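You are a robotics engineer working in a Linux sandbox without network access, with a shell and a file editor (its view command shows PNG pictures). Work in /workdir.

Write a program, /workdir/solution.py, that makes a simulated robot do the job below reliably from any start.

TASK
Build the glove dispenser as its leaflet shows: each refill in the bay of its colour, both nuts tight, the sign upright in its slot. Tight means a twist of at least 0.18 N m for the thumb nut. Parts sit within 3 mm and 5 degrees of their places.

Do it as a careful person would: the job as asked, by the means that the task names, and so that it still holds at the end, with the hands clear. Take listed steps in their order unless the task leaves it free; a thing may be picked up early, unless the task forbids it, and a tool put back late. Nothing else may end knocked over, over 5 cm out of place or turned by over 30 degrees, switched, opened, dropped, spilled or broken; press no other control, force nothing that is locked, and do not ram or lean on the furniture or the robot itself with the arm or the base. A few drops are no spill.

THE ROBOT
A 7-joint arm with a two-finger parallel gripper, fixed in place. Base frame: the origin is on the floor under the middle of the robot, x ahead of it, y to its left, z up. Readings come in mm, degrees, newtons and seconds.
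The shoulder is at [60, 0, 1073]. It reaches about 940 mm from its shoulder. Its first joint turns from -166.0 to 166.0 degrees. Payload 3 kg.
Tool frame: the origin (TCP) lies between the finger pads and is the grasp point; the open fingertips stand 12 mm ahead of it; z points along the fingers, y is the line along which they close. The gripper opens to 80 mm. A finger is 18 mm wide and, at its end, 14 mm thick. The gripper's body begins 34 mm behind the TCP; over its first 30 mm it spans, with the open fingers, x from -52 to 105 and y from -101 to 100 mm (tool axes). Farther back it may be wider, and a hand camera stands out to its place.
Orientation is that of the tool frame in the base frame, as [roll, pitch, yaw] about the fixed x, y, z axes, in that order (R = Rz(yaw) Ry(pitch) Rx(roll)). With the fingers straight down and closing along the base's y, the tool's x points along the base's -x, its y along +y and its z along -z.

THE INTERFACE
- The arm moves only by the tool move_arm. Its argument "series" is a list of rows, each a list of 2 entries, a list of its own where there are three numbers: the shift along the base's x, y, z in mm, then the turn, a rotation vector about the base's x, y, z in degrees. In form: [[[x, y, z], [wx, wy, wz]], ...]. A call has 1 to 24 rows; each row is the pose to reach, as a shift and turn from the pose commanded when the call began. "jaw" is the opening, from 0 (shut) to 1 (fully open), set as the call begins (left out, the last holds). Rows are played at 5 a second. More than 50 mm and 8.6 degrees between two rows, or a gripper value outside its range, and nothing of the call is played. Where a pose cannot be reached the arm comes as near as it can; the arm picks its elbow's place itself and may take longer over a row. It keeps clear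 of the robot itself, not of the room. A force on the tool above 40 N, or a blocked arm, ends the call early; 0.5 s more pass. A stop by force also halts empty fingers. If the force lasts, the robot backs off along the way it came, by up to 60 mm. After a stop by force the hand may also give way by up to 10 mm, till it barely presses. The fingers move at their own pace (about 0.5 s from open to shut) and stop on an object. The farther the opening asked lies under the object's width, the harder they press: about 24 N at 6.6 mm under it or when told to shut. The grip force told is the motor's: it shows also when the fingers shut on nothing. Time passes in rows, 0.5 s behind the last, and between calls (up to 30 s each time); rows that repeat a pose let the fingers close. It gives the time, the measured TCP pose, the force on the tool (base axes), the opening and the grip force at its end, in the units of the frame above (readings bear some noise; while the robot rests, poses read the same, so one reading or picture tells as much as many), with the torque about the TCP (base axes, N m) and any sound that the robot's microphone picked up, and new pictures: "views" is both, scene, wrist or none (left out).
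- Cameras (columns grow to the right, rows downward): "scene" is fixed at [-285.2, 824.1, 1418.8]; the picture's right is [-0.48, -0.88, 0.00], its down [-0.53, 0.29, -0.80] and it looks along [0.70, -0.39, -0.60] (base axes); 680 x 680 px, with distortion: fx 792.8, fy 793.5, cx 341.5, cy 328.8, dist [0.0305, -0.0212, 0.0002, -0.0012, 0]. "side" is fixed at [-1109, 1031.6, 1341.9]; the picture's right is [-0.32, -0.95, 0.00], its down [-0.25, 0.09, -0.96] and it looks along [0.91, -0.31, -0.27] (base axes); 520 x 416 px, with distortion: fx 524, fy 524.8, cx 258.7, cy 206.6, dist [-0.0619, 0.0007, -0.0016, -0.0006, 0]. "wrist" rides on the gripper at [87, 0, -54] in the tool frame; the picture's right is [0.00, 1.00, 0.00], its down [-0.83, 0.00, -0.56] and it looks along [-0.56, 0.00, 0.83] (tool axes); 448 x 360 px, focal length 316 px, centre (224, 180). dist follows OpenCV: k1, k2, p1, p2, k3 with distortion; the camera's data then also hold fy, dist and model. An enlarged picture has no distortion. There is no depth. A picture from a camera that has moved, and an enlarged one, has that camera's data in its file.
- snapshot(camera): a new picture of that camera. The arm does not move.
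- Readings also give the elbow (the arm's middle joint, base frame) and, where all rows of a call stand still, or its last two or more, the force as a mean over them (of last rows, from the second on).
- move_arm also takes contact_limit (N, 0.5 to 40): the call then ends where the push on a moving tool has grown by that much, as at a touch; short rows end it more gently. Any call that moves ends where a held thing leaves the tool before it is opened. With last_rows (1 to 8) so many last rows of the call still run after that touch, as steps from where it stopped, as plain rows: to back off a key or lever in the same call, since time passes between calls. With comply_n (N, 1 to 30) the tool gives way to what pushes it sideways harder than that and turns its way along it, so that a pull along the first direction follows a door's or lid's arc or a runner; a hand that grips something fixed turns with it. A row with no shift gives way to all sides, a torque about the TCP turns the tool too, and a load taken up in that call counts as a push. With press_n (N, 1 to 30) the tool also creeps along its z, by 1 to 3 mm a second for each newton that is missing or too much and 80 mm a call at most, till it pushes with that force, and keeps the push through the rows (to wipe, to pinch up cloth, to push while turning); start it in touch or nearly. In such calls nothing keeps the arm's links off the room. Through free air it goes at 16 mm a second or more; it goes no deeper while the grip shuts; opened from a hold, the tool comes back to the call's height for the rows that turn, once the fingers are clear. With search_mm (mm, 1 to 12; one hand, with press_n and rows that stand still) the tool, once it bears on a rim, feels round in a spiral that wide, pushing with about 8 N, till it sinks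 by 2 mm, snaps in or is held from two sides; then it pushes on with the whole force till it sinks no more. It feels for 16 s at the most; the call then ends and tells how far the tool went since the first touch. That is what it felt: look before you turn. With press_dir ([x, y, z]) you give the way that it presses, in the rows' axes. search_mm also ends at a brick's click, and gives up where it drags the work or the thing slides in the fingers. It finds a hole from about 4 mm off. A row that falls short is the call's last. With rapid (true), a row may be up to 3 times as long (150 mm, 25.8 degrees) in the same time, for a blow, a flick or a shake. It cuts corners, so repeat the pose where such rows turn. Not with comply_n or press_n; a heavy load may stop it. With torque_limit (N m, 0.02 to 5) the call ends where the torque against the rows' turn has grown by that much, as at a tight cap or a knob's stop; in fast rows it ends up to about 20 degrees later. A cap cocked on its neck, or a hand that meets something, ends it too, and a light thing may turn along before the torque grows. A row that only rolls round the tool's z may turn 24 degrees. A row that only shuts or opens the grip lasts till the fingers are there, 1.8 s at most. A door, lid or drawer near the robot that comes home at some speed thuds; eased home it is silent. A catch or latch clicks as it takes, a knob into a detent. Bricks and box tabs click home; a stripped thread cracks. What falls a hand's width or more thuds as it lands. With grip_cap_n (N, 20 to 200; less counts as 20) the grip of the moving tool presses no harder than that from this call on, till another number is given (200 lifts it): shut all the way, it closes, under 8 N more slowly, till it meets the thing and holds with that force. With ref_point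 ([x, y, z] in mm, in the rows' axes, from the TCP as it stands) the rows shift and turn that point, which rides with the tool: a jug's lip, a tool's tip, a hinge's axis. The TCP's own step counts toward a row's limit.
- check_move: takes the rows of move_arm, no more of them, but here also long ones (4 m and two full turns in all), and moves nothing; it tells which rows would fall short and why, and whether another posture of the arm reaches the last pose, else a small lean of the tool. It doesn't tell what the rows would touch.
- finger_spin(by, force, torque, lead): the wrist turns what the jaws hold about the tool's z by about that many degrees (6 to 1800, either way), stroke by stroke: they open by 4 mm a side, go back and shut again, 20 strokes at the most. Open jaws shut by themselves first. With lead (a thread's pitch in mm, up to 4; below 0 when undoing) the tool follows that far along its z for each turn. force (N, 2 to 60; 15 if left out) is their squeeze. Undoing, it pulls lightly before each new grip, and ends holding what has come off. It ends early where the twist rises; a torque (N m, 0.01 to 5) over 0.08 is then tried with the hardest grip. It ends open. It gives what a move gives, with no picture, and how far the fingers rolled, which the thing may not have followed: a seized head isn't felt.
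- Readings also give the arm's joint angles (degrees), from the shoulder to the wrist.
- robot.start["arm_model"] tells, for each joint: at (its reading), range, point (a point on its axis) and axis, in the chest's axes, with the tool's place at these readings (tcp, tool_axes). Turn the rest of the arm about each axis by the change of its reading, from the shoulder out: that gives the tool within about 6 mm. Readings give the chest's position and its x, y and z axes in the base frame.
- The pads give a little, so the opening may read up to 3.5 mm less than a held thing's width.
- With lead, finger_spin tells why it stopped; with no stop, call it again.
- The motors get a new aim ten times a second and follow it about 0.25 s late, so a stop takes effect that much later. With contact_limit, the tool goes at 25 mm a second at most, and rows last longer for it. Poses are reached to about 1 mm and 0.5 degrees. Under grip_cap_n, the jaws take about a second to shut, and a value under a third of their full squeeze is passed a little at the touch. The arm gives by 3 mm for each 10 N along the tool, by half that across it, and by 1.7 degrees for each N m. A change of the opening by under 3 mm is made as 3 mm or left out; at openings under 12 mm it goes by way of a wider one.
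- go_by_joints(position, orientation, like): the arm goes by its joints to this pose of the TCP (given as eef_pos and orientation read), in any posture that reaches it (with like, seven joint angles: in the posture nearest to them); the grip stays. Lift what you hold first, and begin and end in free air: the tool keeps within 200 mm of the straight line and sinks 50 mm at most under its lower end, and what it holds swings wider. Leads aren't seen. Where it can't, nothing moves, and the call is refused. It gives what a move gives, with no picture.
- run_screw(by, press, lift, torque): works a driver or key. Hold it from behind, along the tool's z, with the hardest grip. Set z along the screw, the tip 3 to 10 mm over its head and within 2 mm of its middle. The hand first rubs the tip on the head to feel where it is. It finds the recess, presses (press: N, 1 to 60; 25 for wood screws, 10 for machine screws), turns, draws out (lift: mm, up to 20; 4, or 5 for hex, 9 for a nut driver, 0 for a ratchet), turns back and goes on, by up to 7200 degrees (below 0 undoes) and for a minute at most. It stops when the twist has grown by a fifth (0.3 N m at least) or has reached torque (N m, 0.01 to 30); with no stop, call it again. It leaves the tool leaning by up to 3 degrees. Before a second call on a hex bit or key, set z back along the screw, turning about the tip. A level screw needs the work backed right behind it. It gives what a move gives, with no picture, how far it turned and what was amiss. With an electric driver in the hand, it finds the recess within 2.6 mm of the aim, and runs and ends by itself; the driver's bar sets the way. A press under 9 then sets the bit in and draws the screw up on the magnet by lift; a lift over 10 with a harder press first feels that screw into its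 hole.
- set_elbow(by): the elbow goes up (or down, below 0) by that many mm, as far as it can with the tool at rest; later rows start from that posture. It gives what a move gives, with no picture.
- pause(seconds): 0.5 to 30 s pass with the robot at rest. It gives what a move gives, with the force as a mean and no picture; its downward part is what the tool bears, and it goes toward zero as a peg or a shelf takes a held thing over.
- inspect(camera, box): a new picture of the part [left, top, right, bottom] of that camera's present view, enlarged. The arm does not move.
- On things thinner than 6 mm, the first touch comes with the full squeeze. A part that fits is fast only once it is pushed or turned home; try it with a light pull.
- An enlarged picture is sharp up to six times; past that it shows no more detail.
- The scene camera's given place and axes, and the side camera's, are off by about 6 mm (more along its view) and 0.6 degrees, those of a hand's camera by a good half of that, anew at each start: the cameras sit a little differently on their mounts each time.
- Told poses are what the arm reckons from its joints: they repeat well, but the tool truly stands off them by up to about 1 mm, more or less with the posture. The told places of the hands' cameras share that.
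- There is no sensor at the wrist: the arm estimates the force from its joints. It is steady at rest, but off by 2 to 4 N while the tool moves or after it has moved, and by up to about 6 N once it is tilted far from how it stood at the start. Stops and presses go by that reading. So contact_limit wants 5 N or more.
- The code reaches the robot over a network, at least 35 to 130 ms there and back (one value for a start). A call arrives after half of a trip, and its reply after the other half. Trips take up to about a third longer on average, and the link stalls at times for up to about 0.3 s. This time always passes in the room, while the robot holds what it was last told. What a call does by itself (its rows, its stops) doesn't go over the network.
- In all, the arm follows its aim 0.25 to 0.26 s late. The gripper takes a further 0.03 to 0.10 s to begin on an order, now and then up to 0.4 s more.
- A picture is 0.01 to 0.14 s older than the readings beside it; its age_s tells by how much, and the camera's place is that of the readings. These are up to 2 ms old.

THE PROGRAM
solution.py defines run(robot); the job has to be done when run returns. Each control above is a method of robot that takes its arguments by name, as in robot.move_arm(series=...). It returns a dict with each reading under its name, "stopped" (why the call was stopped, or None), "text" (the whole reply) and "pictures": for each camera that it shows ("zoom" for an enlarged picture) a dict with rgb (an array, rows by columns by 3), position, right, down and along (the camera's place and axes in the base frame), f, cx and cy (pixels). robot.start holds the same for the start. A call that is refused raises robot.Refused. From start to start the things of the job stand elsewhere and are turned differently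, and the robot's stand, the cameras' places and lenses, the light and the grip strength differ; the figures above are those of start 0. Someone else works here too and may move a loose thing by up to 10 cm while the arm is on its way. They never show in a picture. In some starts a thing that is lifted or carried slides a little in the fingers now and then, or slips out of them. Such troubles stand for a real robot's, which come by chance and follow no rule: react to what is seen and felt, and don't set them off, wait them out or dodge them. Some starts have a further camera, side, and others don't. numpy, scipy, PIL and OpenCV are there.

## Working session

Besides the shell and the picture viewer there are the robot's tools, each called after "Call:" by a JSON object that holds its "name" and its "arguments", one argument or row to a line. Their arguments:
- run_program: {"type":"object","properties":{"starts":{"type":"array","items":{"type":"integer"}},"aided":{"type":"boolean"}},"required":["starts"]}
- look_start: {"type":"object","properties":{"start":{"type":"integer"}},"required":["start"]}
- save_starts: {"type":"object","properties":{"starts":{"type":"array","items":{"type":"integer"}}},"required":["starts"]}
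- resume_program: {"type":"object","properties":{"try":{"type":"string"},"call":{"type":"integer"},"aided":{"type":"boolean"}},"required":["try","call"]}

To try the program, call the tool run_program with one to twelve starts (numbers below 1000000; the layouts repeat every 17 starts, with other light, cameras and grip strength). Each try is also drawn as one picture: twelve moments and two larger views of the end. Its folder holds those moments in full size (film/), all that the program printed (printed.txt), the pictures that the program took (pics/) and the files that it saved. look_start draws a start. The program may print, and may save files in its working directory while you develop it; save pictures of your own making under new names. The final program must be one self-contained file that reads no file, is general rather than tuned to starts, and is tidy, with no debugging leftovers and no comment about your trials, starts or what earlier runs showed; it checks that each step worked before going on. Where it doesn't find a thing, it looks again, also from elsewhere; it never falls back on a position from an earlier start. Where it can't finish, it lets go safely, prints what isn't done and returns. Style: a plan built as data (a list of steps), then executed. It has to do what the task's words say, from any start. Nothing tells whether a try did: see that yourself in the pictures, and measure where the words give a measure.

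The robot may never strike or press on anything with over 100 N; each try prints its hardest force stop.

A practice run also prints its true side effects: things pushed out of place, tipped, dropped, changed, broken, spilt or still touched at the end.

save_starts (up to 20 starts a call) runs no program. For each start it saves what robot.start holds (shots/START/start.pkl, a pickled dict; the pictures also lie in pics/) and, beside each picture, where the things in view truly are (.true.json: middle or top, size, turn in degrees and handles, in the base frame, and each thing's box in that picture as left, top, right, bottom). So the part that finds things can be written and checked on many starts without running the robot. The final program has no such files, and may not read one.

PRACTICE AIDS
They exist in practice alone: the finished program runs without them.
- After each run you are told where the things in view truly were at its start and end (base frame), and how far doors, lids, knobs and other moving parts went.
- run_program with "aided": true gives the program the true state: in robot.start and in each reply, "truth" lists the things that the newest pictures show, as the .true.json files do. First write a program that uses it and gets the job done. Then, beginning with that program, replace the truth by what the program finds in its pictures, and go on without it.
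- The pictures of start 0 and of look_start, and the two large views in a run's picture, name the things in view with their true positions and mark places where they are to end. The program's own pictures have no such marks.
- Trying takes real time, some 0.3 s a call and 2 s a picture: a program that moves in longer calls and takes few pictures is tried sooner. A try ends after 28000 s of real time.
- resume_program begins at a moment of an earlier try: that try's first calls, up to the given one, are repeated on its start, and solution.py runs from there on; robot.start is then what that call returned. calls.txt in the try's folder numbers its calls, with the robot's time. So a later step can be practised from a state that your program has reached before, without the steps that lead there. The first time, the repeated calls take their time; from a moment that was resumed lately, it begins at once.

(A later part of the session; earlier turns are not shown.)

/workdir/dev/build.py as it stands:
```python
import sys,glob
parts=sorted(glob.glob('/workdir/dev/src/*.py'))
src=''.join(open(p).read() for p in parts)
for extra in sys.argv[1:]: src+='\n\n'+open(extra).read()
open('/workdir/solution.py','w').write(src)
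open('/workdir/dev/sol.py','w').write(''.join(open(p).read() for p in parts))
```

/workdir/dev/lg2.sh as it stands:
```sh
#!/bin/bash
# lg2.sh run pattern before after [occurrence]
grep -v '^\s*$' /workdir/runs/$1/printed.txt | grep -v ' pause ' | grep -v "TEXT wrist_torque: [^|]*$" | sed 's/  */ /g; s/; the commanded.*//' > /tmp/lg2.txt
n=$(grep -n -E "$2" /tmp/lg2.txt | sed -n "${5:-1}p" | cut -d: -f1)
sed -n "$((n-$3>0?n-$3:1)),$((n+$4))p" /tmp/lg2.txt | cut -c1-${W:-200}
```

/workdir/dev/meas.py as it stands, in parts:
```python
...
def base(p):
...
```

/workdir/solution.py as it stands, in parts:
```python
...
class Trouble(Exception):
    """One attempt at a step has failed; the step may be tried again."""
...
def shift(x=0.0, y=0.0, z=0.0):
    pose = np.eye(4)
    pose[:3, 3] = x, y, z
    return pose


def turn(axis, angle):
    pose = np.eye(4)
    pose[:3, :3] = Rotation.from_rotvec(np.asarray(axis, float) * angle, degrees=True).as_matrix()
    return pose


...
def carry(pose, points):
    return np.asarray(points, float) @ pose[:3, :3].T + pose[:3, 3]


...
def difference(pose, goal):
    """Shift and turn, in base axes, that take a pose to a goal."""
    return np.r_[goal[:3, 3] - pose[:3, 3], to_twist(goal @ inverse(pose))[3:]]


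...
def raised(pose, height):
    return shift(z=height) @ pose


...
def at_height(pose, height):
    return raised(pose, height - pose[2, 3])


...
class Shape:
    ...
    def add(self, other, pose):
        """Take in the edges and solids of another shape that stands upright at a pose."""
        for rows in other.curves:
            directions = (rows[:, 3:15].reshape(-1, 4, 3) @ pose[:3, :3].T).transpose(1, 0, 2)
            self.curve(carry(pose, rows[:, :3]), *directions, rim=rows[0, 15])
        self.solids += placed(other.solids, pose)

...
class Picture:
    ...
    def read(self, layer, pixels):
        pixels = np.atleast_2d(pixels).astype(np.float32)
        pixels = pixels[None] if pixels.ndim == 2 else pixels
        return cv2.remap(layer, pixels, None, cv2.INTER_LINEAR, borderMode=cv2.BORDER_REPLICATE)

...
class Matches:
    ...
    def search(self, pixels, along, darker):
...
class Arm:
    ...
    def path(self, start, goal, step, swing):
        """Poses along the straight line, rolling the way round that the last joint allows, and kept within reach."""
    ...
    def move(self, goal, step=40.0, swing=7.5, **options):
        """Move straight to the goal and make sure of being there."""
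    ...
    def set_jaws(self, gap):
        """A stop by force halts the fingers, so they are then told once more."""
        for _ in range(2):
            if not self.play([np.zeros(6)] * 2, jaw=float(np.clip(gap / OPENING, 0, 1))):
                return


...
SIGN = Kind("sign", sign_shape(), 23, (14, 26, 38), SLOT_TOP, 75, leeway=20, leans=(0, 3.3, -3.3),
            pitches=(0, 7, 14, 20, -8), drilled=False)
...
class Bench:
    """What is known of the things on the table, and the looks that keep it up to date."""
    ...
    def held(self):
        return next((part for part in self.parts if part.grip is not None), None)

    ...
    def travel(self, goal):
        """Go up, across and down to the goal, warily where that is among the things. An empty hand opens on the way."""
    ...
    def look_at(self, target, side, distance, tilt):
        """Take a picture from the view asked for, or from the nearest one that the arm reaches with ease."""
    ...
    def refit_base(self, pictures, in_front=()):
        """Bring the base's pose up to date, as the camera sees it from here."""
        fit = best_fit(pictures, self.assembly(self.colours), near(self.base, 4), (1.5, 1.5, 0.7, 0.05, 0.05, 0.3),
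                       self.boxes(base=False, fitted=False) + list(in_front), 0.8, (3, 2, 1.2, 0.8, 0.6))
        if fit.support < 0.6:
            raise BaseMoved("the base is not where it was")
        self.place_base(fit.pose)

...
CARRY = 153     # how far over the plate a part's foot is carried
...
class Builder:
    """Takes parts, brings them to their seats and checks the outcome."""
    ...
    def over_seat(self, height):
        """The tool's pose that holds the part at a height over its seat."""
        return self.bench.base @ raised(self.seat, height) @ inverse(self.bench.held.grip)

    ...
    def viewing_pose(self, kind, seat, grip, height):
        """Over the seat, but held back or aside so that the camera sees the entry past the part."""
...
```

View /workdir/runs/047_start136/film/06_1245s.png

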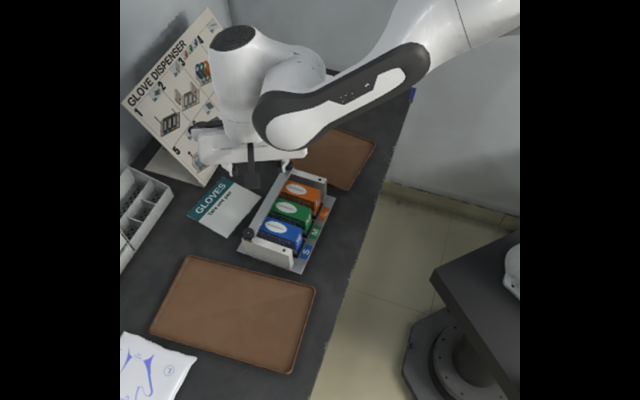

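```bash
cd /workdir; for b in 045 046 047; do echo $b $(grep -l '> straighten' runs/${b}_*/printed.txt | wc -l); done; W=200 dev/lg2.sh 047_start133 "follow_nut: BaseMoved" 22 6 1; echo; W=200 dev/lg2.sh 047_start130 "left the tool" 6 50 1 | grep -v -E "NUTZOOM|^ #"; echo;  W=200 dev/lg2.sh 047_start130 "sign is not where" 8 20 1 | grep -v -E "NUTZOOM"
```

```text
045 2
046 2
047 7
 #491 t710 move_a 3 [[5.5, -1.0, -43.8], [-0.2, -0.0, -0.1]] -> [588.0, 478.3, 859.6] F[-0.9, 0.3, 1.3] g24.9/26.7 q[44, 41, 0, 92, -16, 43, 74] 
 FIT82 see_load x1 sup 0.90 col 1.00 seen 0.86 moved [-0.53 -0.09 -0.1 0.03 0.1 -0.02] at [588.5 477.72 848.14] yaw 71.01 pics [493, 495]
 FIT83 refit_base x1 sup 0.95 col 0.50 seen 0.04 moved [ 0.13 -0.78 -0.17 0.02 -0. 0.16] at [419.46 531.26 731.83] yaw -38.87 pics [493, 494]
 FIT84 refine_base x1 sup 0.98 col 0.50 seen 0.03 moved [-0.02 -0.07 -0.05 0. 0. -0. ] at [419.4 531.22 731.78] yaw -38.87 pics [494]
> insert
 #496 t714 move_a 6 [[-56.8, 19.3, -2.7], [0.4, -0.2, 0.1]] -> [531.0, 497.7, 857.2] F[0.9, 0.7, -0.7] g24.9/26.9 q[49, 37, 0, 99, -17, 41, 80] 
 #497 t715 move_a 2 [[-0.0, -0.0, -5.1], [0.0, 0.0, 0.0]] -> [531.4, 497.5, 851.8] F[0.5, 0.8, -0.1] g24.9/27.3 q[49, 38, 0, 99, -17, 40, 80] 
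 #498 t716 move_a 5 [[-0.0, -0.0, -9.0], [0.0, 0.0, 0.0]] {'contact_limit': 10} -> [531.2, 497.3, 843.7] F[0.3, -0.6, -0.5] g24.9/27.5 q[49, 38, -1, 99, -17, 39, 80] 
 OFF [-0.27 -0.05 3.44 0.03 -0.19 -0.09]
 OFF [-0.27 -0.05 3.44 0.03 -0.19 -0.09]
 #499 t718 move_a 5 [[-0.0, -0.0, -6.4], [0.0, 0.0, 0.0]] {'contact_limit': 10} -> [531.5, 496.8, 839.9] F[0.0, -0.3, 0.6] g24.8/27.5 q[49, 39, -1, 99, -17, 39, 80] stopped in row 4: the force on the 
 TEXT wrist_torque: [-0.11, 0.03, 0.09] | stopped in row 4: the force on the tool changed by as much as was asked
 OFF [-0.67 -0.49 -0.36 0.03 -0.09 -0.11]
> let_go
 #501 t720 move_a 2 [[0.0, 0.0, 0.0], [0.0, 0.0, 0.0]] {'jaw': 0.3} -> [531.5, 496.8, 839.9] F[-1.6, -3.0, 1.1] g25.0/16.7 q[49, 39, -1, 99, -17, 39, 80] 
 #502 t721 move_a 2 [[0.0, 0.0, 0.0], [0.0, 0.0, 0.0]] {'jaw': 0.47} -> [531.8, 497.8, 839.9] F[-0.6, 0.1, 0.2] g38.0/0.1 q[49, 39, -1, 99, -17, 39, 80] 
> tighten right thumb nut
 #503 t722 move_a 2 [[0.0, 0.0, 0.0], [0.0, 0.0, 0.0]] {'jaw': 0.47} -> [531.9, 497.8, 840.0] F[-0.6, 0.0, 0.2] g38.0/0.0 q[49, 39, -1, 99, -17, 39, 80] 
 #504 t727 move_a 23 [[0.0, 0.0, 0.0], [-0.0, 0.0, 173.5]] -> [531.4, 497.3, 840.0] F[0.9, -0.7, -0.9] g38.0/0.0 q[7, 56, 47, 88, -32, 57, -94] 
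 #505 t728 move_a 2 [[0.0, 0.0, 0.0], [0.0, -0.0, 7.9]] -> [531.7, 497.2, 840.4] F[1.6, -0.8, -1.2] g38.0/0.0 q[8, 57, 48, 87, -33, 60, -101] 
> follow_nut thumb nut
 FIT85 see_loose x1 sup 0.88 col 0.29 seen 1.00 moved [-0.66 0.22 -0.27 -0.04 0.1 0. ] at [531.36 496.55 828.33] yaw 71.13 pics [507, 508]
! follow_nut: BaseMoved the thumb nut is not where it was
> recover
 #510 t733 move_a 7 [[0.0, 0.0, 53.5], [0.0, 0.0, 0.0]] -> [531.8, 497.6, 894.3] F[0.3, 0.0, -1.2] g38.0/0.1 q[5, 53, 52, 87, -32, 65, -101] 
> follow_base
> find_base
 #511 t738 move_a 23 [[-184.1, -58.8, 169.9], [-17.2, 2.2, -161.5]] {'jaw': 1.0} -> [347.4, 438.5, 1063.0] F[-0.4, 1.0, -0.5] g80.0/0.1 q[11, -5, 45, 124, 4, 60, 54] 
 SPOT (0.88, np.float64(0.54), array([415.02, 524.37, 735.17]), -39.5)

> take sign
> line_up
 TEXT wrist_torque: [-0.1, 0.21, 0.07] | stopped in row 4: the held thing left the tool
! line_up: Trouble stopped in row 4: the held thing left the tool
> recover
> fit sign
> survey
> spot_fallen sign
 FIT98 spot_fallen x5 sup 0.39 col 1.00 seen 1.00 moved [-0.04 0.94 0.17 1.08 0.04 -0.04] at [593.64 360.32 785.78] yaw 129.04 pics [705, 709, 712]
 FIT99 spot_fallen x5 sup 0.39 col 1.00 seen 1.00 moved [ 0.04 -0.92 0.13 -1.08 -0.04 -0.04] at [593.66 360.33 785.74] yaw -50.97 pics [705, 709, 712]
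 FIT100 spot_fallen x5 sup 0.63 col 1.00 seen 1.00 moved [ 0.64 -3.64 -3.72 -3.11 -0.64 0.26] at [587.77 355.52 790.04] yaw 128.57 pics [705, 709, 712]
 FIT101 spot_fallen x5 sup 0.53 col 1.00 seen 1.00 moved [-0.55 -7.44 -7.76 -5.51 0.08 0.2 ] at [587.03 354.85 790.83] yaw 128.49 pics [705, 709, 712]
 FIT102 spot_fallen x5 sup 0.53 col 1.00 seen 1.00 moved [ 0.55 7.44 -7.76 5.51 -0.07 0.21] at [587.03 354.85 790.83] yaw -51.51 pics [705, 709, 712]
 FIT103 spot_fallen x5 sup 0.31 col 1.00 seen 1.00 moved [-1. 6.64 -7.22 3.88 1.17 0.26] at [578.26 349.28 805.44] yaw -52.05 pics [705, 709, 712]
 FALLEN None
> confirm sign
 CONFIRM [587.54 356.24 790.88]
 PARTS [('sign', [587.5, 356.2, 790.9])]
 GRASP sign cost 0.28 gap 22.0 grip [ 0. 14. 44.5] pitch 0 posture [183.6 -5.24] [125.48 -70.04]
> surround sign
 GRASP sign cost 0.28 gap 22.0 grip [ 0. 14. 44.5] pitch 0 posture [183.6 -5.24] [125.48 -70.04]
 FIT104 see_loose x9 sup 0.70 col 1.00 seen 0.71 moved [-1.04 2.61 0.01 -0.01 -0.01 -0.58] at [586.17 353.78 790.84] yaw 128.57 pics [730]
 GRASP sign cost 0.17 gap 22.0 grip [ 0. 14. 44.5] pitch 0 posture [186.1 -4.76] [125.48 -70.04]
 FIT105 see_loose x9 sup 0.56 col 1.00 seen 0.71 moved [ 0.28 -0.36 -0. 0. -0.27 -0.04] at [586.28 354.23 790.85] yaw 128.54 pics [733]
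! surround: Trouble the sign is not where it was
> recover
> fit sign
> survey
> spot_fallen sign
 FIT106 spot_fallen x1 sup 0.93 col 1.00 seen 1.00 moved [0.02 0.16 0.18 0.23 0.06 0.01] at [583.99 359.78 790.67] yaw 128.54 pics [742, 745, 748]
 FIT107 spot_fallen x1 sup 0.93 col 1.00 seen 1.00 moved [0.05 0.36 0.37 0.43 0.05 0.01] at [583.99 359.77 790.66] yaw 128.55 pics [742, 745, 748]
 FIT108 spot_fallen x5 sup 0.62 col 1.00 seen 1.00 moved [ 1.56 -7.15 -7.57 -5.34 -1.35 0.3 ] at [586.72 356.6 790.02] yaw 128.65 pics [742, 745, 748]
 FIT109 spot_fallen x5 sup 0.58 col 1.00 seen 1.00 moved [ 0.35 7.78 -8.36 5.6 -0.26 0.09] at [588. 354.52 790.16] yaw -51.45 pics [742, 745, 748]
 FIT110 spot_fallen x5 sup 0.28 col 0.93 seen 1.00 moved [ 0.2 -1.1 -7.33 1.44 -0.19 -0. ] at [611.74 372.68 791.02] yaw 128.65 pics [742, 745, 748]
 FIT111 spot_fallen x5 sup 0.31 col 0.88 seen 1.00 moved [ 1.77 -1.65 -17.2 0.84 -1.4 0.01] at [610.8 373.12 794.52] yaw 128.77 pics [742, 745, 748]

 GRASP sign cost 0.28 gap 22.0 grip [ 0. 14. 44.5] pitch 0 posture [183.6 -5.24] [125.48 -70.04]
> surround sign
 GRASP sign cost 0.28 gap 22.0 grip [ 0. 14. 44.5] pitch 0 posture [183.6 -5.24] [125.48 -70.04]
 #728 t1074 move_a 8 [[58.2, -27.0, -196.1], [3.4, -12.1, 49.7]] {'jaw': 1.0} -> [576.5, 347.5, 894.7] F[-0.1, 0.3, 0.5] g80.0/0.1 q[11, 28, 24, 110, -15, 45, 4] 
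 FIT104 see_loose x9 sup 0.70 col 1.00 seen 0.71 moved [-1.04 2.61 0.01 -0.01 -0.01 -0.58] at [586.17 353.78 790.84] yaw 128.57 pics [730]
 GRASP sign cost 0.17 gap 22.0 grip [ 0. 14. 44.5] pitch 0 posture [186.1 -4.76] [125.48 -70.04]
 #731 t1077 move_a 2 [[-1.2, -2.5, -16.6], [-0.0, -0.3, -0.7]] {'jaw': 0.28, 'contact_limit': 12} -> [575.4, 345.5, 878.7] F[0.9, -0.5, 1.7] g21.6/0.1 q[12, 29, 23, 111, -16, 43, 5] 
 FIT105 see_loose x9 sup 0.56 col 1.00 seen 0.71 moved [ 0.28 -0.36 -0. 0. -0.27 -0.04] at [586.28 354.23 790.85] yaw 128.54 pics [733]
! surround: Trouble the sign is not where it was
> recover
 #735 t1080 move_a 2 [[0.0, 0.0, 13.1], [0.0, 0.0, 0.0]] -> [575.3, 344.7, 891.6] F[0.8, -0.4, 0.9] g21.6/0.1 q[11, 28, 24, 111, -15, 44, 5] 
> fit sign
> survey
 #736 t1082 move_a 5 [[-44.1, -27.8, 130.6], [-8.5, 11.2, -4.8]] {'jaw': 1.0} -> [531.2, 317.1, 1023.0] F[1.2, 0.0, 1.9] g80.0/0.0 q[10, 16, 26, 105, -6, 75, 5] 
> spot_fallen sign
 #740 t1087 move_a 3 [[46.0, 30.7, 26.7], [-5.6, 8.6, 0.2]] {'jaw': 1.0} -> [576.8, 347.5, 1049.4] F[0.8, 0.7, 2.6] g80.0/0.1 q[16, 34, 24, 74, -11, 99, 7] 
 #743 t1094 move_a 11 [[27.7, -67.7, -33.2], [19.8, -7.4, 69.9]] {'jaw': 1.0} -> [604.8, 279.8, 1015.7] F[-0.1, 1.0, 1.4] g80.0/0.0 q[-2, 17, 33, 107, -15, 61, -67] 
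 #746 t1099 move_a 20 [[-87.9, 128.2, 0.7], [-0.0, -0.2, -139.9]] {'jaw': 1.0} -> [516.6, 408.2, 1016.6] F[1.7, -2.1, 0.3] g80.0/0.0 q[21, 16, 21, 107, -2, 59, 78] 
 FIT106 spot_fallen x1 sup 0.93 col 1.00 seen 1.00 moved [0.02 0.16 0.18 0.23 0.06 0.01] at [583.99 359.78 790.67] yaw 128.54 pics [742, 745, 748]
 FIT107 spot_fallen x1 sup 0.93 col 1.00 seen 1.00 moved [0.05 0.36 0.37 0.43 0.05 0.01] at [583.99 359.77 790.66] yaw 128.55 pics [742, 745, 748]
 FIT108 spot_fallen x5 sup 0.62 col 1.00 seen 1.00 moved [ 1.56 -7.15 -7.57 -5.34 -1.35 0.3 ] at [586.72 356.6 790.02] yaw 128.65 pics [742, 745, 748]
 FIT109 spot_fallen x5 sup 0.58 col 1.00 seen 1.00 moved [ 0.35 7.78 -8.36 5.6 -0.26 0.09] at [588. 354.52 790.16] yaw -51.45 pics [742, 745, 748]
 FIT110 spot_fallen x5 sup 0.28 col 0.93 seen 1.00 moved [ 0.2 -1.1 -7.33 1.44 -0.19 -0. ] at [611.74 372.68 791.02] yaw 128.65 pics [742, 745, 748]
 FIT111 spot_fallen x5 sup 0.31 col 0.88 seen 1.00 moved [ 1.77 -1.65 -17.2 0.84 -1.4 0.01] at [610.8 373.12 794.52] yaw 128.77 pics [742, 745, 748]
 FALLEN (array([583.99, 359.77, 790.66]), array([0.1, 0. , 1. ]))
 PARTS [('sign', [584.0, 359.8, 790.7])]
 GRASP sign cost 0.33 gap 22.0 grip [ 0. 14. 44.5] pitch 0 posture [183.83 -4.78] [125.48 -70.04]
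> surround sign
 GRASP sign cost 0.33 gap 22.0 grip [ 0. 14. 44.5] pitch 0 posture [183.83 -4.78] [125.48 -70.04]
```

```bash
cd /workdir; W=220 dev/lg2.sh 047_start130 "left the tool" 8 4 1; diff dev/src_045/e_kit.py dev/src/e_kit.py; diff dev/src_045/g_build.py dev/src/g_build.py; cat dev/drops.py | head -30; python - <<'E'
import glob,re,collections
rows=[]
for d in sorted(glob.glob('/workdir/runs/*_start*')):
    try: L=open(d+'/printed.txt').read().splitlines()
    except: continue
    src=open(d+'/solution.py').read()
    if 'INJECT' in src or 'START0' in src: continue
    cur=''; n=0; seen=set(); out=[]
    for l in L:
        if l.startswith('> take '): cur=l[7:]; n+=1; seen.add(cur)
        if 'held thing left' in l and l.lstrip().startswith('#'):
            m=re.search(r'move_a (\d+) (\[\[.*?\]\]).*row (\d+)',l); out.append((cur,n,m and (m[3]+'/'+m[1],m[2])))
    if n: rows.append((d.split('/')[-1],'sign' in seen,out))
print(len(rows),sum(r[1] for r in rows))
for r in rows:
    if r[2]: print(r[0],r[2])
E
```

```text
 #690 t1011 move_a 2 [[-0.4, 0.4, -0.0], [0.0, 0.0, 0.0]] -> [577.7, 363.1, 879.3] F[0.9, -1.7, 0.8] g22.3/0.1 q[14, 31, 22, 108, -16, 44, 7] 
 #691 t1012 move_a 2 [[0.2, -0.5, -0.0], [0.0, 0.0, 0.0]] -> [577.5, 362.0, 879.0] F[1.3, -0.8, 0.4] g22.3/0.1 q[14, 30, 22, 108, -16, 44, 7] 
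 #692 t1013 move_a 2 [[0.3, 0.2, -0.0], [0.0, 0.0, 0.0]] -> [578.3, 362.2, 879.1] F[1.0, -0.7, 0.0] g22.3/0.0 q[14, 30, 22, 108, -16, 44, 7] 
 #693 t1015 move_a 9 [[-0.0, -0.0, -43.1], [0.0, 0.0, 0.0]] {'contact_limit': 7} -> [578.5, 362.2, 836.4] F[1.4, -1.1, 1.4] g22.3/0.1 q[16, 35, 20, 108, -18, 40, 8] 
> take sign
 #694 t1017 move_a 2 [[0.0, 0.0, 0.0], [0.0, 0.0, 0.0]] {'jaw': 0.0} -> [578.3, 362.4, 836.5] F[1.0, -0.2, 1.5] g3.9/25.1 q[15, 35, 21, 108, -18, 40, 8] 
 #695 t1018 move_a 5 [[0.0, 0.0, 25.0], [0.0, 0.0, 0.0]] -> [578.7, 362.7, 860.9] F[1.8, -0.8, -0.7] g3.9/25.1 q[15, 32, 22, 108, -17, 43, 7] 
> line_up
 #696 t1019 move_a 6 [[0.0, 0.0, 136.6], [0.0, 0.0, 0.0]] -> [578.4, 362.1, 958.7] F[2.0, 0.9, 0.7] g0.0/18.4 q[13, 23, 24, 107, -12, 53, 4] stopped in row 4: the held thing left the tool
 TEXT wrist_torque: [-0.1, 0.21, 0.07] | stopped in row 4: the held thing left the tool
! line_up: Trouble stopped in row 4: the held thing left the tool
> recover
 #698 t1022 move_a 2 [[0.0, 0.0, 0.0], [0.0, 0.0, 0.0]] {'jaw': 0.15} -> [578.5, 362.3, 958.6] F[1.9, 0.9, 0.9] g12.0/0.0 q[13, 23, 24, 106, -12, 53, 4] 
74c74,75
< SIGN = Kind("sign", sign_shape(), 13, (14, 26, 38), SLOT_TOP, 75, leeway=20, leans=(0, 3.3, -3.3), drilled=False)
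---
> SIGN = Kind("sign", sign_shape(), 23, (14, 26, 38), SLOT_TOP, 75, leeway=20, leans=(0, 3.3, -3.3),
>             pitches=(0, 7, 14, 20, -8), drilled=False)
26a27
>         self.gauged = False     # whether it has been felt how low the part in hand hangs
270c271,274
<         """Bring the held part's pose in the fingers up to date. The sign shows edge-on, which hides how low it hangs."""
---
>         """Bring the held part's pose in the fingers up to date.
> 
>         The sign shows edge-on, which tells only roughly how low it hangs. Once that has been felt, it is kept.
>         """
272,273c276,279
<         sinks = (0,) if part.kind is SIGN else (0, 6, -6)
<         slack = (2, 1.5, 2, 0.5, 1.5, 0.01) if part.kind.round else (4, 1.5, max(sinks) / 2 + 0.05, 0.35, 4, 0.25)
---
>         sinks, give, enough = (0, 6, -6), 3, 0.8
>         if part.kind is SIGN:
>             sinks, give, enough = (0,) if self.gauged else (0, 7, 14, 21, 28), 0.05, 0.92
>         slack = (2, 1.5, 2, 0.5, 1.5, 0.01) if part.kind.round else (4, 1.5, give, 0.35, 4, 0.25)
276c282
<         fit = best_fit(pictures, part.kind.shape, guesses, slack, boxes_of(bench.base_shape, bench.base), 0.8,
---
>         fit = best_fit(pictures, part.kind.shape, guesses, slack, boxes_of(bench.base_shape, bench.base), enough,
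325,326c331,332
<         self.hover(self.over_seat(SLOT_TOP + 9) @ shift(y=4), SIGN.foot)
<         if not arm.slide(-17, 1, contact_limit=6):
---
>         self.hover(self.over_seat(SLOT_TOP + 22) @ shift(y=4), SIGN.foot)
>         if not arm.slide(-30, 1.25, contact_limit=6):
328c334
<         sign.grip = shift(z=self.off_seat()[2] - SLOT_TOP + 1) @ sign.grip
---
>         sign.grip, self.gauged = shift(z=self.off_seat()[2] - SLOT_TOP + 1) @ sign.grip, True
333c339
<         kind = self.bench.held.kind
---
>         kind, self.gauged = self.bench.held.kind, False
479c485
<         self.arm.slide(40, 8)
---
>         self.arm.slide(50, 8)
496,497c502,503
<             bench.travel(raised(tool, 40))
<             self.come_down(tool, 40, SIGN)
---
>             bench.travel(raised(tool, 50))
>             self.come_down(tool, 50, SIGN)
499c505
<             arm.slide(40, 8)
---
>             arm.slide(50, 8)
import glob,re,sys
n=0
for d in sorted(glob.glob('/workdir/runs/0[23][0-9]_start*')):
    num=d.split('/')[-1][:3]
    if num in ('027','029','030') or num<'022': continue
    L=[l for l in open(d+'/printed.txt').read().splitlines()]
    if not any('> fit' in l for l in L): continue
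    n+=1; cur=''; ev=[]
    for i,l in enumerate(L):
        if l.startswith('> fit '): cur=l[6:]
        if l.startswith('!') and 'left the tool' in l:
            key=cur.split()[-1]; key={'refill':cur.split()[0]+' glove','cheek':'cheek','bar':'bar','nut':'nut','sign':'sign'}[key]
            t=[x.strip()[5:] for x in L[max(0,i-12):i+6] if 'TRUE' in x and key in x]
            ev.append(f"{cur}/{l[2:].split(':')[0]} -> {t[-1] if t else ''}")
    if ev: print(d.split('/')[-1], 'OK ' if any('is built' in l for l in L) else 'BAD', ' ; '.join(ev))
print(n)
148 125
022_start1 [('thumb nut', 8, ('7/19', '[[44.6, 46.4, -0.8], [0.4, -0.4, -140.1]]'))]
024_start12 [('cheek', 1, ('5/5', '[[0.0, 0.0, 25.0], [0.0, 0.0, 0.0]]')), ('cheek', 3, ('4/6', '[[0.0, 0.0, 135.7], [0.0, 0.0, 0.0]]'))]
026_start24 [('blue refill', 3, ('2/2', '[[5.9, -7.3, -2.6], [-0.1, 0.1, -0.1]]')), ('green refill', 4, ('3/5', '[[-11.9, 13.7, -129.2], [0.3, 0.3, -0.1]]'))]
026_start29 [('blue refill', 3, ('5/6', '[[0.0, 0.0, 133.1], [0.0, 0.0, 0.0]]')), ('green refill', 5, ('4/6', '[[0.0, 0.0, 136.2], [0.0, 0.0, 0.0]]')), ('green refill', 6, ('5/5', '[[0.0, 0.0, 25.0], [0.0, 0.0, 0.0]]'))]
026_start32 [('keeper bar', 6, ('4/6', '[[0.0, 0.0, 136.7], [0.0, 0.0, 0.0]]'))]
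026_start33 [('cheek', 2, ('9/12', '[[298.0, -291.9, 0.0], [0.1, -0.1, -0.0]]'))]
028_start45 [('cheek', 1, ('5/5', '[[0.0, 0.0, 25.0], [0.0, 0.0, 0.0]]'))]
031_start49 [('keeper bar', 6, ('5/6', '[[0.0, 0.0, 136.6], [0.0, 0.0, 0.0]]'))]
031_start51 [('blue refill', 3, ('5/5', '[[7.9, 9.3, -131.9], [-0.5, 0.1, -0.0]]')), ('green refill', 4, ('5/5', '[[0.0, 0.0, 25.0], [0.0, 0.0, 0.0]]'))]
032_start51 [('blue refill', 3, ('4/6', '[[0.0, 0.0, 136.5], [0.0, 0.0, 0.0]]'))]
032_start63 [('orange refill', 5, ('5/6', '[[0.0, 0.0, 136.8], [0.0, 0.0, 0.0]]')), ('keeper bar', 9, ('5/5', '[[0.0, 0.0, 25.0], [0.0, 0.0, 0.0]]'))]
036_start71 [('green refill', 4, ('6/6', '[[0.0, 0.0, 136.9], [0.0, 0.0, 0.0]]'))]
036_start75 [('blue refill', 3, ('5/5', '[[-4.9, 4.1, -125.8], [2.5, 2.0, -0.1]]'))]
037_start81 [('green refill', 4, ('5/5', '[[0.0, 1.3, -130.6], [-0.6, -0.2, 0.2]]'))]
037_start87 [('cheek', 1, ('16/23', '[[114.8, -121.7, -0.3], [0.1, 0.0, 158.7]]'))]
042_start96 [('blue refill', 3, ('5/5', '[[-3.0, -1.6, -128.8], [-0.6, 0.3, -0.2]]'))]
042_start97 [('cheek', 1, ('5/5', '[[0.0, 0.0, 25.0], [0.0, 0.0, 0.0]]')), ('blue refill', 4, ('5/5', '[[0.0, 0.0, 25.0], [0.0, 0.0, 0.0]]')), ('orange refill', 7, ('6/6', '[[0.0, 0.0, 136.1], [0.0, 0.0, 0.0]]')), ('orange refill', 10, ('5/6', '[[0.0, 0.0, 136.2], [0.0, 0.0, 0.0]]'))]
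045_start107 [('cheek', 2, ('15/15', '[[199.9, -136.8, 0.3], [-0.2, -0.1, 101.7]]')), ('cheek', 4, ('6/6', '[[0.0, 0.0, 140.6], [0.0, 0.0, 0.0]]'))]
045_start108 [('green refill', 4, ('2/2', '[[-3.7, -2.5, -2.7], [-0.4, 0.3, -0.3]]'))]
045_start113 [('keeper bar', 6, ('6/6', '[[0.0, 0.0, 136.7], [0.0, 0.0, 0.0]]'))]
046_start118 [('keeper bar', 6, ('5/5', '[[0.0, 0.0, 25.0], [0.0, 0.0, 0.0]]'))]
046_start126 [('cheek', 2, ('3/6', '[[0.0, 0.0, 135.8], [0.0, 0.0, 0.0]]')), ('blue refill', 4, ('5/5', '[[0.0, 0.0, 25.0], [0.0, 0.0, 0.0]]'))]
047_start130 [('sign', 9, ('4/6', '[[0.0, 0.0, 136.6], [0.0, 0.0, 0.0]]'))]
047_start136 [('sign', 9, ('13/14', '[[-202.4, 230.3, -0.6], [0.1, -0.3, 96.4]]'))]
047_start137 [('green refill', 4, ('14/14', '[[169.4, -158.9, -0.1], [0.0, 0.1, 92.2]]'))]
```

```bash
cd /workdir; for d in runs/04[567]_start*; do awk -v d=$(basename $d) '/^> fit /{cur=$0} /^ OFF/{off=$0} /^> straighten/{print d, cur, off}' $d/printed.txt; done; W=200 dev/lg2.sh 047_start130 "> straighten" 14 50 1 | grep -v TEXT
```

```text
045_start110 > fit left cheek  OFF [-0.52  0.34 82.98 -0.37 -0.12 -0.13]
045_start110 > fit keeper bar  OFF [-0.5   0.13  4.49 -2.73  0.07  0.06]
045_start112 > fit right cheek  OFF [ 0.79 -0.36 82.83  1.66 -0.24 -0.23]
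046_start115 > fit left cheek  OFF [ 0.11  0.27 83.    0.11 -0.57 -0.05]
046_start126 > fit right cheek  OFF [ 0.14 -0.7  82.01 -0.48  0.2   0.07]
047_start128 > fit keeper bar  OFF [-0.02 -1.07  3.89 -2.14  0.06 -0.25]
047_start130 > fit right cheek  OFF [ 0.4   0.48 82.49  0.49 -0.04 -0.18]
047_start130 > fit right cheek  OFF [ 1.42 -3.17 74.02  6.15  0.85  0.4 ]
047_start131 > fit keeper bar  OFF [-0.36  0.32 10.02  0.04  0.19 -0.02]
047_start132 > fit left cheek  OFF [-0.8   0.69 83.5   0.27  0.19  0.09]
047_start133 > fit keeper bar  OFF [-0.49 -0.34  4.53 -2.94  0.01  0.13]
047_start134 > fit keeper bar  OFF [ 0.45 -0.64  5.01 -2.83 -0.07  0.18]
047_start137 > fit right cheek  OFF [-0.45 -0.37 82.17 -1.18 -0.32 -0.01]
 #151 t178 move_a 3 [[16.2, 14.7, -3.4], [0.1, -0.0, -0.3]] -> [392.5, 481.2, 898.9] F[0.3, -0.3, 1.0] g17.9/25.2 q[6, 31, 51, 118, -33, 47, -145] 
 #152 t179 move_a 2 [[-0.0, -0.0, -4.6], [0.0, 0.0, 0.0]] -> [393.0, 481.2, 895.1] F[0.4, 0.8, 1.5] g17.9/25.1 q[6, 31, 51, 118, -34, 46, -145] 
 #153 t180 move_a 2 [[-0.3, 0.1, -0.0], [0.0, 0.0, 0.0]] -> [392.9, 481.2, 895.2] F[0.3, 0.8, 1.5] g17.9/25.1 q[6, 31, 51, 118, -34, 46, -145] 
 #154 t181 move_a 2 [[-0.3, 0.1, -0.0], [0.0, 0.0, 0.0]] -> [391.7, 481.0, 894.9] F[1.7, 1.1, 1.0] g17.9/25.4 q[6, 31, 51, 118, -34, 46, -144] 
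 #155 t182 move_a 2 [[0.4, 0.2, -0.0], [0.0, 0.0, 0.0]] -> [392.0, 482.3, 894.8] F[1.6, 0.5, 1.1] g17.9/24.8 q[7, 31, 51, 118, -34, 46, -144] 
 #156 t183 move_a 2 [[0.3, -0.6, -0.0], [0.0, 0.0, 0.0]] -> [392.6, 480.9, 894.7] F[0.9, 0.4, 0.8] g17.9/25.3 q[6, 31, 51, 118, -34, 46, -144] 
 #157 t184 move_a 2 [[-0.1, 0.3, -0.0], [0.0, 0.0, 0.0]] -> [392.6, 481.0, 894.7] F[0.8, 0.4, 0.9] g17.9/25.1 q[6, 31, 51, 118, -34, 46, -144] 
 #158 t185 move_a 5 [[-0.0, -0.0, -9.0], [0.0, 0.0, 0.0]] {'contact_limit': 10} -> [392.7, 481.7, 885.7] F[1.6, -1.0, 1.1] g17.9/25.0 q[7, 32, 50, 118, -35, 46, -144] 
 OFF [-0.07 0.55 92.4 -0.16 0.04 -0.12]
 #159 t187 move_a 22 [[-0.0, -0.0, -86.4], [0.0, 0.0, 0.0]] {'contact_limit': 10} -> [392.8, 481.0, 876.0] F[0.5, -1.5, 2.2] g17.9/25.0 q[8, 33, 49, 118, -36, 44, -143] stopped in row 5: the force on 
 OFF [ 0.56 0.27 82.6 0.14 -0.06 -0.22]
 FIT18 see_load x1 sup 0.99 col 1.00 seen 0.61 moved [-0.16 0.21 -0.11 0.35 0.03 0.04] at [392.97 480.47 850.27] yaw -47.77 pics [162]
 OFF [ 0.4 0.48 82.49 0.49 -0.04 -0.18]
> straighten
 #163 t190 move_a 2 [[0.5, 0.2, 2.0], [-0.3, 0.4, 0.2]] -> [392.9, 481.1, 877.7] F[1.0, -1.1, 0.9] g17.9/25.0 q[8, 33, 49, 118, -36, 46, -144] 
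 #164 t191 move_a 2 [[0.0, 0.0, 0.0], [0.1, -0.1, -0.2]] -> [393.2, 481.6, 877.5] F[0.4, -1.0, 0.7] g17.9/25.4 q[8, 33, 49, 118, -35, 46, -144] 
 #165 t192 move_a 2 [[0.0, 0.0, 0.0], [0.1, -0.1, 0.1]] -> [393.2, 481.6, 877.6] F[0.4, -1.0, 0.7] g17.9/24.6 q[8, 33, 49, 118, -35, 46, -144] 
 #166 t193 move_a 2 [[0.0, 0.0, 0.0], [0.1, -0.1, 0.1]] -> [393.0, 481.5, 877.4] F[0.5, -0.9, 0.7] g17.9/25.2 q[8, 33, 49, 118, -36, 45, -144] 
 #167 t194 move_a 2 [[0.0, 0.0, 0.0], [-0.2, -0.1, -0.2]] -> [392.6, 481.4, 878.0] F[0.8, 0.2, 0.5] g17.9/25.1 q[8, 33, 49, 118, -36, 45, -143] 
 #168 t195 move_a 2 [[0.0, 0.0, 0.0], [-0.1, 0.2, 0.1]] -> [392.6, 481.4, 878.0] F[0.7, 0.4, 0.7] g17.9/25.7 q[8, 33, 49, 118, -36, 45, -143] 
 #169 t196 move_a 2 [[0.0, 0.0, 0.0], [-0.1, 0.2, 0.1]] -> [393.1, 481.5, 877.8] F[0.8, 0.9, 0.3] g17.9/24.7 q[8, 33, 49, 118, -35, 46, -144] 
 #170 t197 move_a 2 [[0.0, 0.0, 0.0], [0.3, -0.1, -0.2]] -> [393.0, 481.4, 877.5] F[0.8, 0.6, 1.0] g17.9/25.0 q[8, 33, 49, 118, -35, 45, -144] 
 #171 t198 move_a 2 [[0.2, -0.3, 0.0], [0.0, 0.0, 0.0]] -> [393.0, 481.4, 877.5] F[1.1, 0.4, 0.9] g17.9/24.5 q[8, 33, 49, 118, -35, 45, -144] 
 #172 t199 move_a 2 [[0.2, -0.2, 0.0], [0.0, 0.0, 0.0]] -> [393.0, 481.4, 877.5] F[0.8, 0.8, 0.9] g17.9/24.9 q[8, 33, 49, 118, -35, 45, -144] 
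 #173 t200 move_a 2 [[0.2, -0.2, 0.0], [0.0, 0.0, 0.0]] -> [393.4, 481.0, 878.1] F[-0.5, 0.2, 0.2] g17.9/24.8 q[8, 33, 49, 118, -35, 45, -144] 
 OFF [ 0.63 0.75 84.69 0.09 0.36 -0.18]
 #174 t201 move_a 20 [[-0.0, -0.0, -78.7], [0.0, 0.0, 0.0]] {'contact_limit': 15.0} -> [392.9, 480.8, 875.4] F[-0.4, 0.0, 1.0] g17.9/25.1 q[8, 33, 49, 118, -36, 44, -143] stopped in row 4: the force o
 OFF [ 0.53 0.38 81.99 0.39 0.16 -0.18]
 FIT19 see_load x1 sup 0.99 col 1.00 seen 0.61 moved [ 0.1 -0.03 0.31 0.25 0.03 0.02] at [393.02 480.21 850.08] yaw -47.75 pics [177]
 OFF [ 0.63 0.34 82.3 0.64 0.19 -0.16]
> feel_round
 #178 t211 move_a 5 [[0.0, 0.0, 0.0], [0.0, 0.0, 0.0]] {'press_n': 10, 'search_mm': 3, 'press_dir': [0, 0, -1]} -> [389.1, 475.9, 866.4] F[-0.3, 1.5, 0.2] g17.9/25.0 q[7, 33, 49, 120, -37, 41, -143] s
 OFF [ 1.38 -5.38 73.4 1.54 0.89 0.44]
 FIT20 see_load x1 sup 0.98 col 1.00 seen 0.61 moved [ 0.05 2.23 0.56 4.61 -0.06 -0. ] at [390.97 477.27 841.8 ] yaw -47.14 pics [181]
 OFF [ 1.42 -3.17 74.02 6.15 0.85 0.4 ]
> straighten
 #182 t216 move_a 8 [[3.1, 4.2, 2.1], [-4.8, 4.0, -0.4]] -> [392.3, 480.3, 868.8] F[-0.3, -0.8, 1.2] g17.9/24.8 q[9, 36, 49, 114, -34, 51, -145] 
 OFF [ 0.73 -0.43 76.21 0.15 -0.06 0.04]
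 #183 t220 move_a 18 [[-0.0, -0.0, -70.2], [0.0, 0.0, 0.0]] {'contact_limit': 15.0} -> [392.1, 480.1, 798.5] F[1.6, -0.3, 1.0] g17.9/24.8 q[14, 43, 42, 113, -40, 45, -142] 
 OFF [ 0.75 -0.79 5.91 0.15 -0.06 0.04]
 #184 t221 move_a 6 [[-0.0, -0.0, -8.9], [0.0, 0.0, 0.0]] {'contact_limit': 15.0} -> [392.5, 480.5, 792.2] F[0.2, -1.9, 9.6] g17.9/24.7 q[14, 44, 42, 112, -40, 45, -142] 
 OFF [ 0.72 -0.09 -0.39 0.15 -0.06 0.14]
> let_go
 #186 t224 move_a 3 [[0.0, 0.0, 2.1], [0.0, 0.0, 0.0]] -> [392.4, 480.1, 792.2] F[0.6, 0.9, 1.8] g17.9/24.8 q[14, 44, 42, 113, -41, 45, -142] 
 #187 t225 move_a 2 [[0.0, 0.0, 0.0], [0.0, 0.0, 0.0]] {'jaw': 0.21} -> [392.5, 480.2, 792.2] F[0.3, 0.2, 1.9] g17.9/24.9 q[14, 44, 42, 113, -41, 45, -142] 
 #188 t226 move_a 2 [[0.0, 0.0, 0.0], [0.0, 0.0, 0.0]] {'jaw': 0.28} -> [392.4, 480.2, 791.2] F[0.8, 0.1, 2.2] g22.1/0.2 q[14, 44, 42, 113, -41, 44, -142] 
 #189 t228 move_a 7 [[0.0, 0.0, 50.0], [0.0, 0.0, 0.0]] -> [392.4, 480.3, 842.0] F[-0.2, 0.0, 0.3] g22.1/0.1 q[11, 39, 46, 114, -36, 48, -144] 
> check_seat cheek
 #190 t229 move_a 3 [[0.0, 0.0, 50.5], [0.0, 0.0, 0.0]] -> [392.2, 479.5, 891.8] F[0.8, -0.1, 0.3] g22.1/0.0 q[7, 34, 51, 114, -32, 53, -146] 
 #191 t230 move_a 3 [[20.6, 19.2, 62.6], [8.9, -9.6, 0.0]] {'jaw': 1.0} -> [413.1, 499.3, 954.6] F[1.3, -0.7, -0.9] g79.4/0.1 q[4, 25, 54, 117, -33, 43, -145] 
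 FIT21 refit_base x1 sup 0.90 col 0.74 seen 0.63 moved [ 0.12 -0.02 -0.19 0.02 -0.02 -0.08] at [318.99 560.92 731.1 ] yaw -47.66 pics [194]
 #195 t235 move_a 11 [[4.0, -31.3, -0.2], [0.0, -0.1, -70.0]] {'jaw': 1.0} -> [417.2, 467.8, 954.8] F[0.0, 1.0, 0.7] g79.4/0.1 q[15, 19, 41, 117, -27, 50, -79] 
 FIT22 refit_base x1 sup 0.93 col 0.93 seen 0.71 moved [ 0.28 0.37 0.09 0.02 0. -0.02] at [319.45 560.96 731.2 ] yaw -47.69 pics [197]
 FIT23 pose_at_seat x5 sup 0.88 col 1.00 seen 0.97 moved [ 1.11 -0. 0.25 0.25 -0.57 0.2 ] at [393.52 479.5 767.98] yaw -47.49 pics [194, 197]
 SEAT cheek [ 1.11 -0. 0.25 0.25 -0.57 0.2 ]
> fit blue refill
> survey
 PARTS [('sign', [588.0, 371.4, 791.5]), ('blue refill', [105.8, 786.4, 759.5]), ('green refill', [150.5, 738.7, 757.8]), ('orange refill', [193.9, 688.3, 759.4]), ('keeper bar', [479.2, 403.6, 729.7]
 GRASP blue refill cost 1.49 gap 52.0 grip [ 0. 0. 32.83] pitch 8 posture [ 33.99 -132.8 ] [134.62 26.53]
> surround blue refill
 GRASP blue refill cost 1.49 gap 52.0 grip [ 0. 0. 32.83] pitch 8 posture [ 33.99 -132.8 ] [134.62 26.53]
 #198 t240 move_a 13 [[-311.3, 318.6, -62.0], [-0.3, 0.4, 69.6]] {'jaw': 1.0} -> [105.1, 786.1, 892.6] F[0.2, 0.4, 0.9] g79.4/0.1 q[64, 62, 43, 62, -48, 66, -115] 
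```

```bash
cd /workdir; cat > dev/inj_sign.py <<'E'
ATTEMPTS = 2
_line_up = Builder.line_up
def line_up(self):
    arm, bench = self.arm, self.bench
    if bench.held.kind is SIGN and "dropped" not in CUR:
        CUR["dropped"] = 1
        rng = np.random.default_rng(int(abs(np.sum(CUR["spy"].start["pictures"]["wrist"]["rgb"]))))
        goal = self.over_seat(CARRY - carry(self.seat, SIGN.foot)[2])
        where = rng.choice(["rise", "transit", "descent"], p=[0.35, 0.4, 0.25])
        if where == "rise":
            pose = raised(arm.pose, rng.uniform(60, 135))
            arm.move(pose, step=30)
        elif where == "transit":
            poses = arm.path(at_height(arm.pose, goal[2, 3]), goal, 5, 2)
            bench.travel(poses[int(rng.uniform(0.15, 1) * len(poses))])
        else:
            bench.travel(goal)
            aside = difference(goal, self.viewing_pose(SIGN, self.seat, bench.held.grip, CARRY))[:3]
            arm.move(shift(*aside * rng.uniform(0, 1)) @ raised(goal, -rng.uniform(0, 110)))
        a = rng.uniform(0, 2 * np.pi)
        arm.move(arm.pose @ turn([0.3 * np.cos(a), np.sin(a), 0], rng.uniform(0, 4)))
        print("> INJECT sign", where, arm.pose[:3, 3])
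        arm.set_jaws(9); arm.set_jaws(0)
        raise Trouble("injected drop")
    return _line_up(self)
Builder.line_up = line_up
_co = carry_out
def carry_out(builder, step):
    global ATTEMPTS
    ATTEMPTS = 2 if step.thing == "sign" else 12
    return _co(builder, step)
def _survey(self, _s=Bench.survey):
    if "dropped" in CUR:
        sign = self.sign
        for side in (0, 70, -70): self.look_at(np.r_[sign.last[:2, 3], self.table], side, 400, 20)
        self.refit_base([self.look_at(self.base[:3, 3], 0, 380, 30)])
        raise Trouble("stop here")
    return _s(self)
Bench.survey = _survey
E
python dev/build.py dev/dbg.py dev/inj_sign.py && tail -5 solution.py
```

```text
        for side in (0, 70, -70): self.look_at(np.r_[sign.last[:2, 3], self.table], side, 400, 20)
        self.refit_base([self.look_at(self.base[:3, 3], 0, 380, 30)])
        raise Trouble("stop here")
    return _s(self)
Bench.survey = _survey
```

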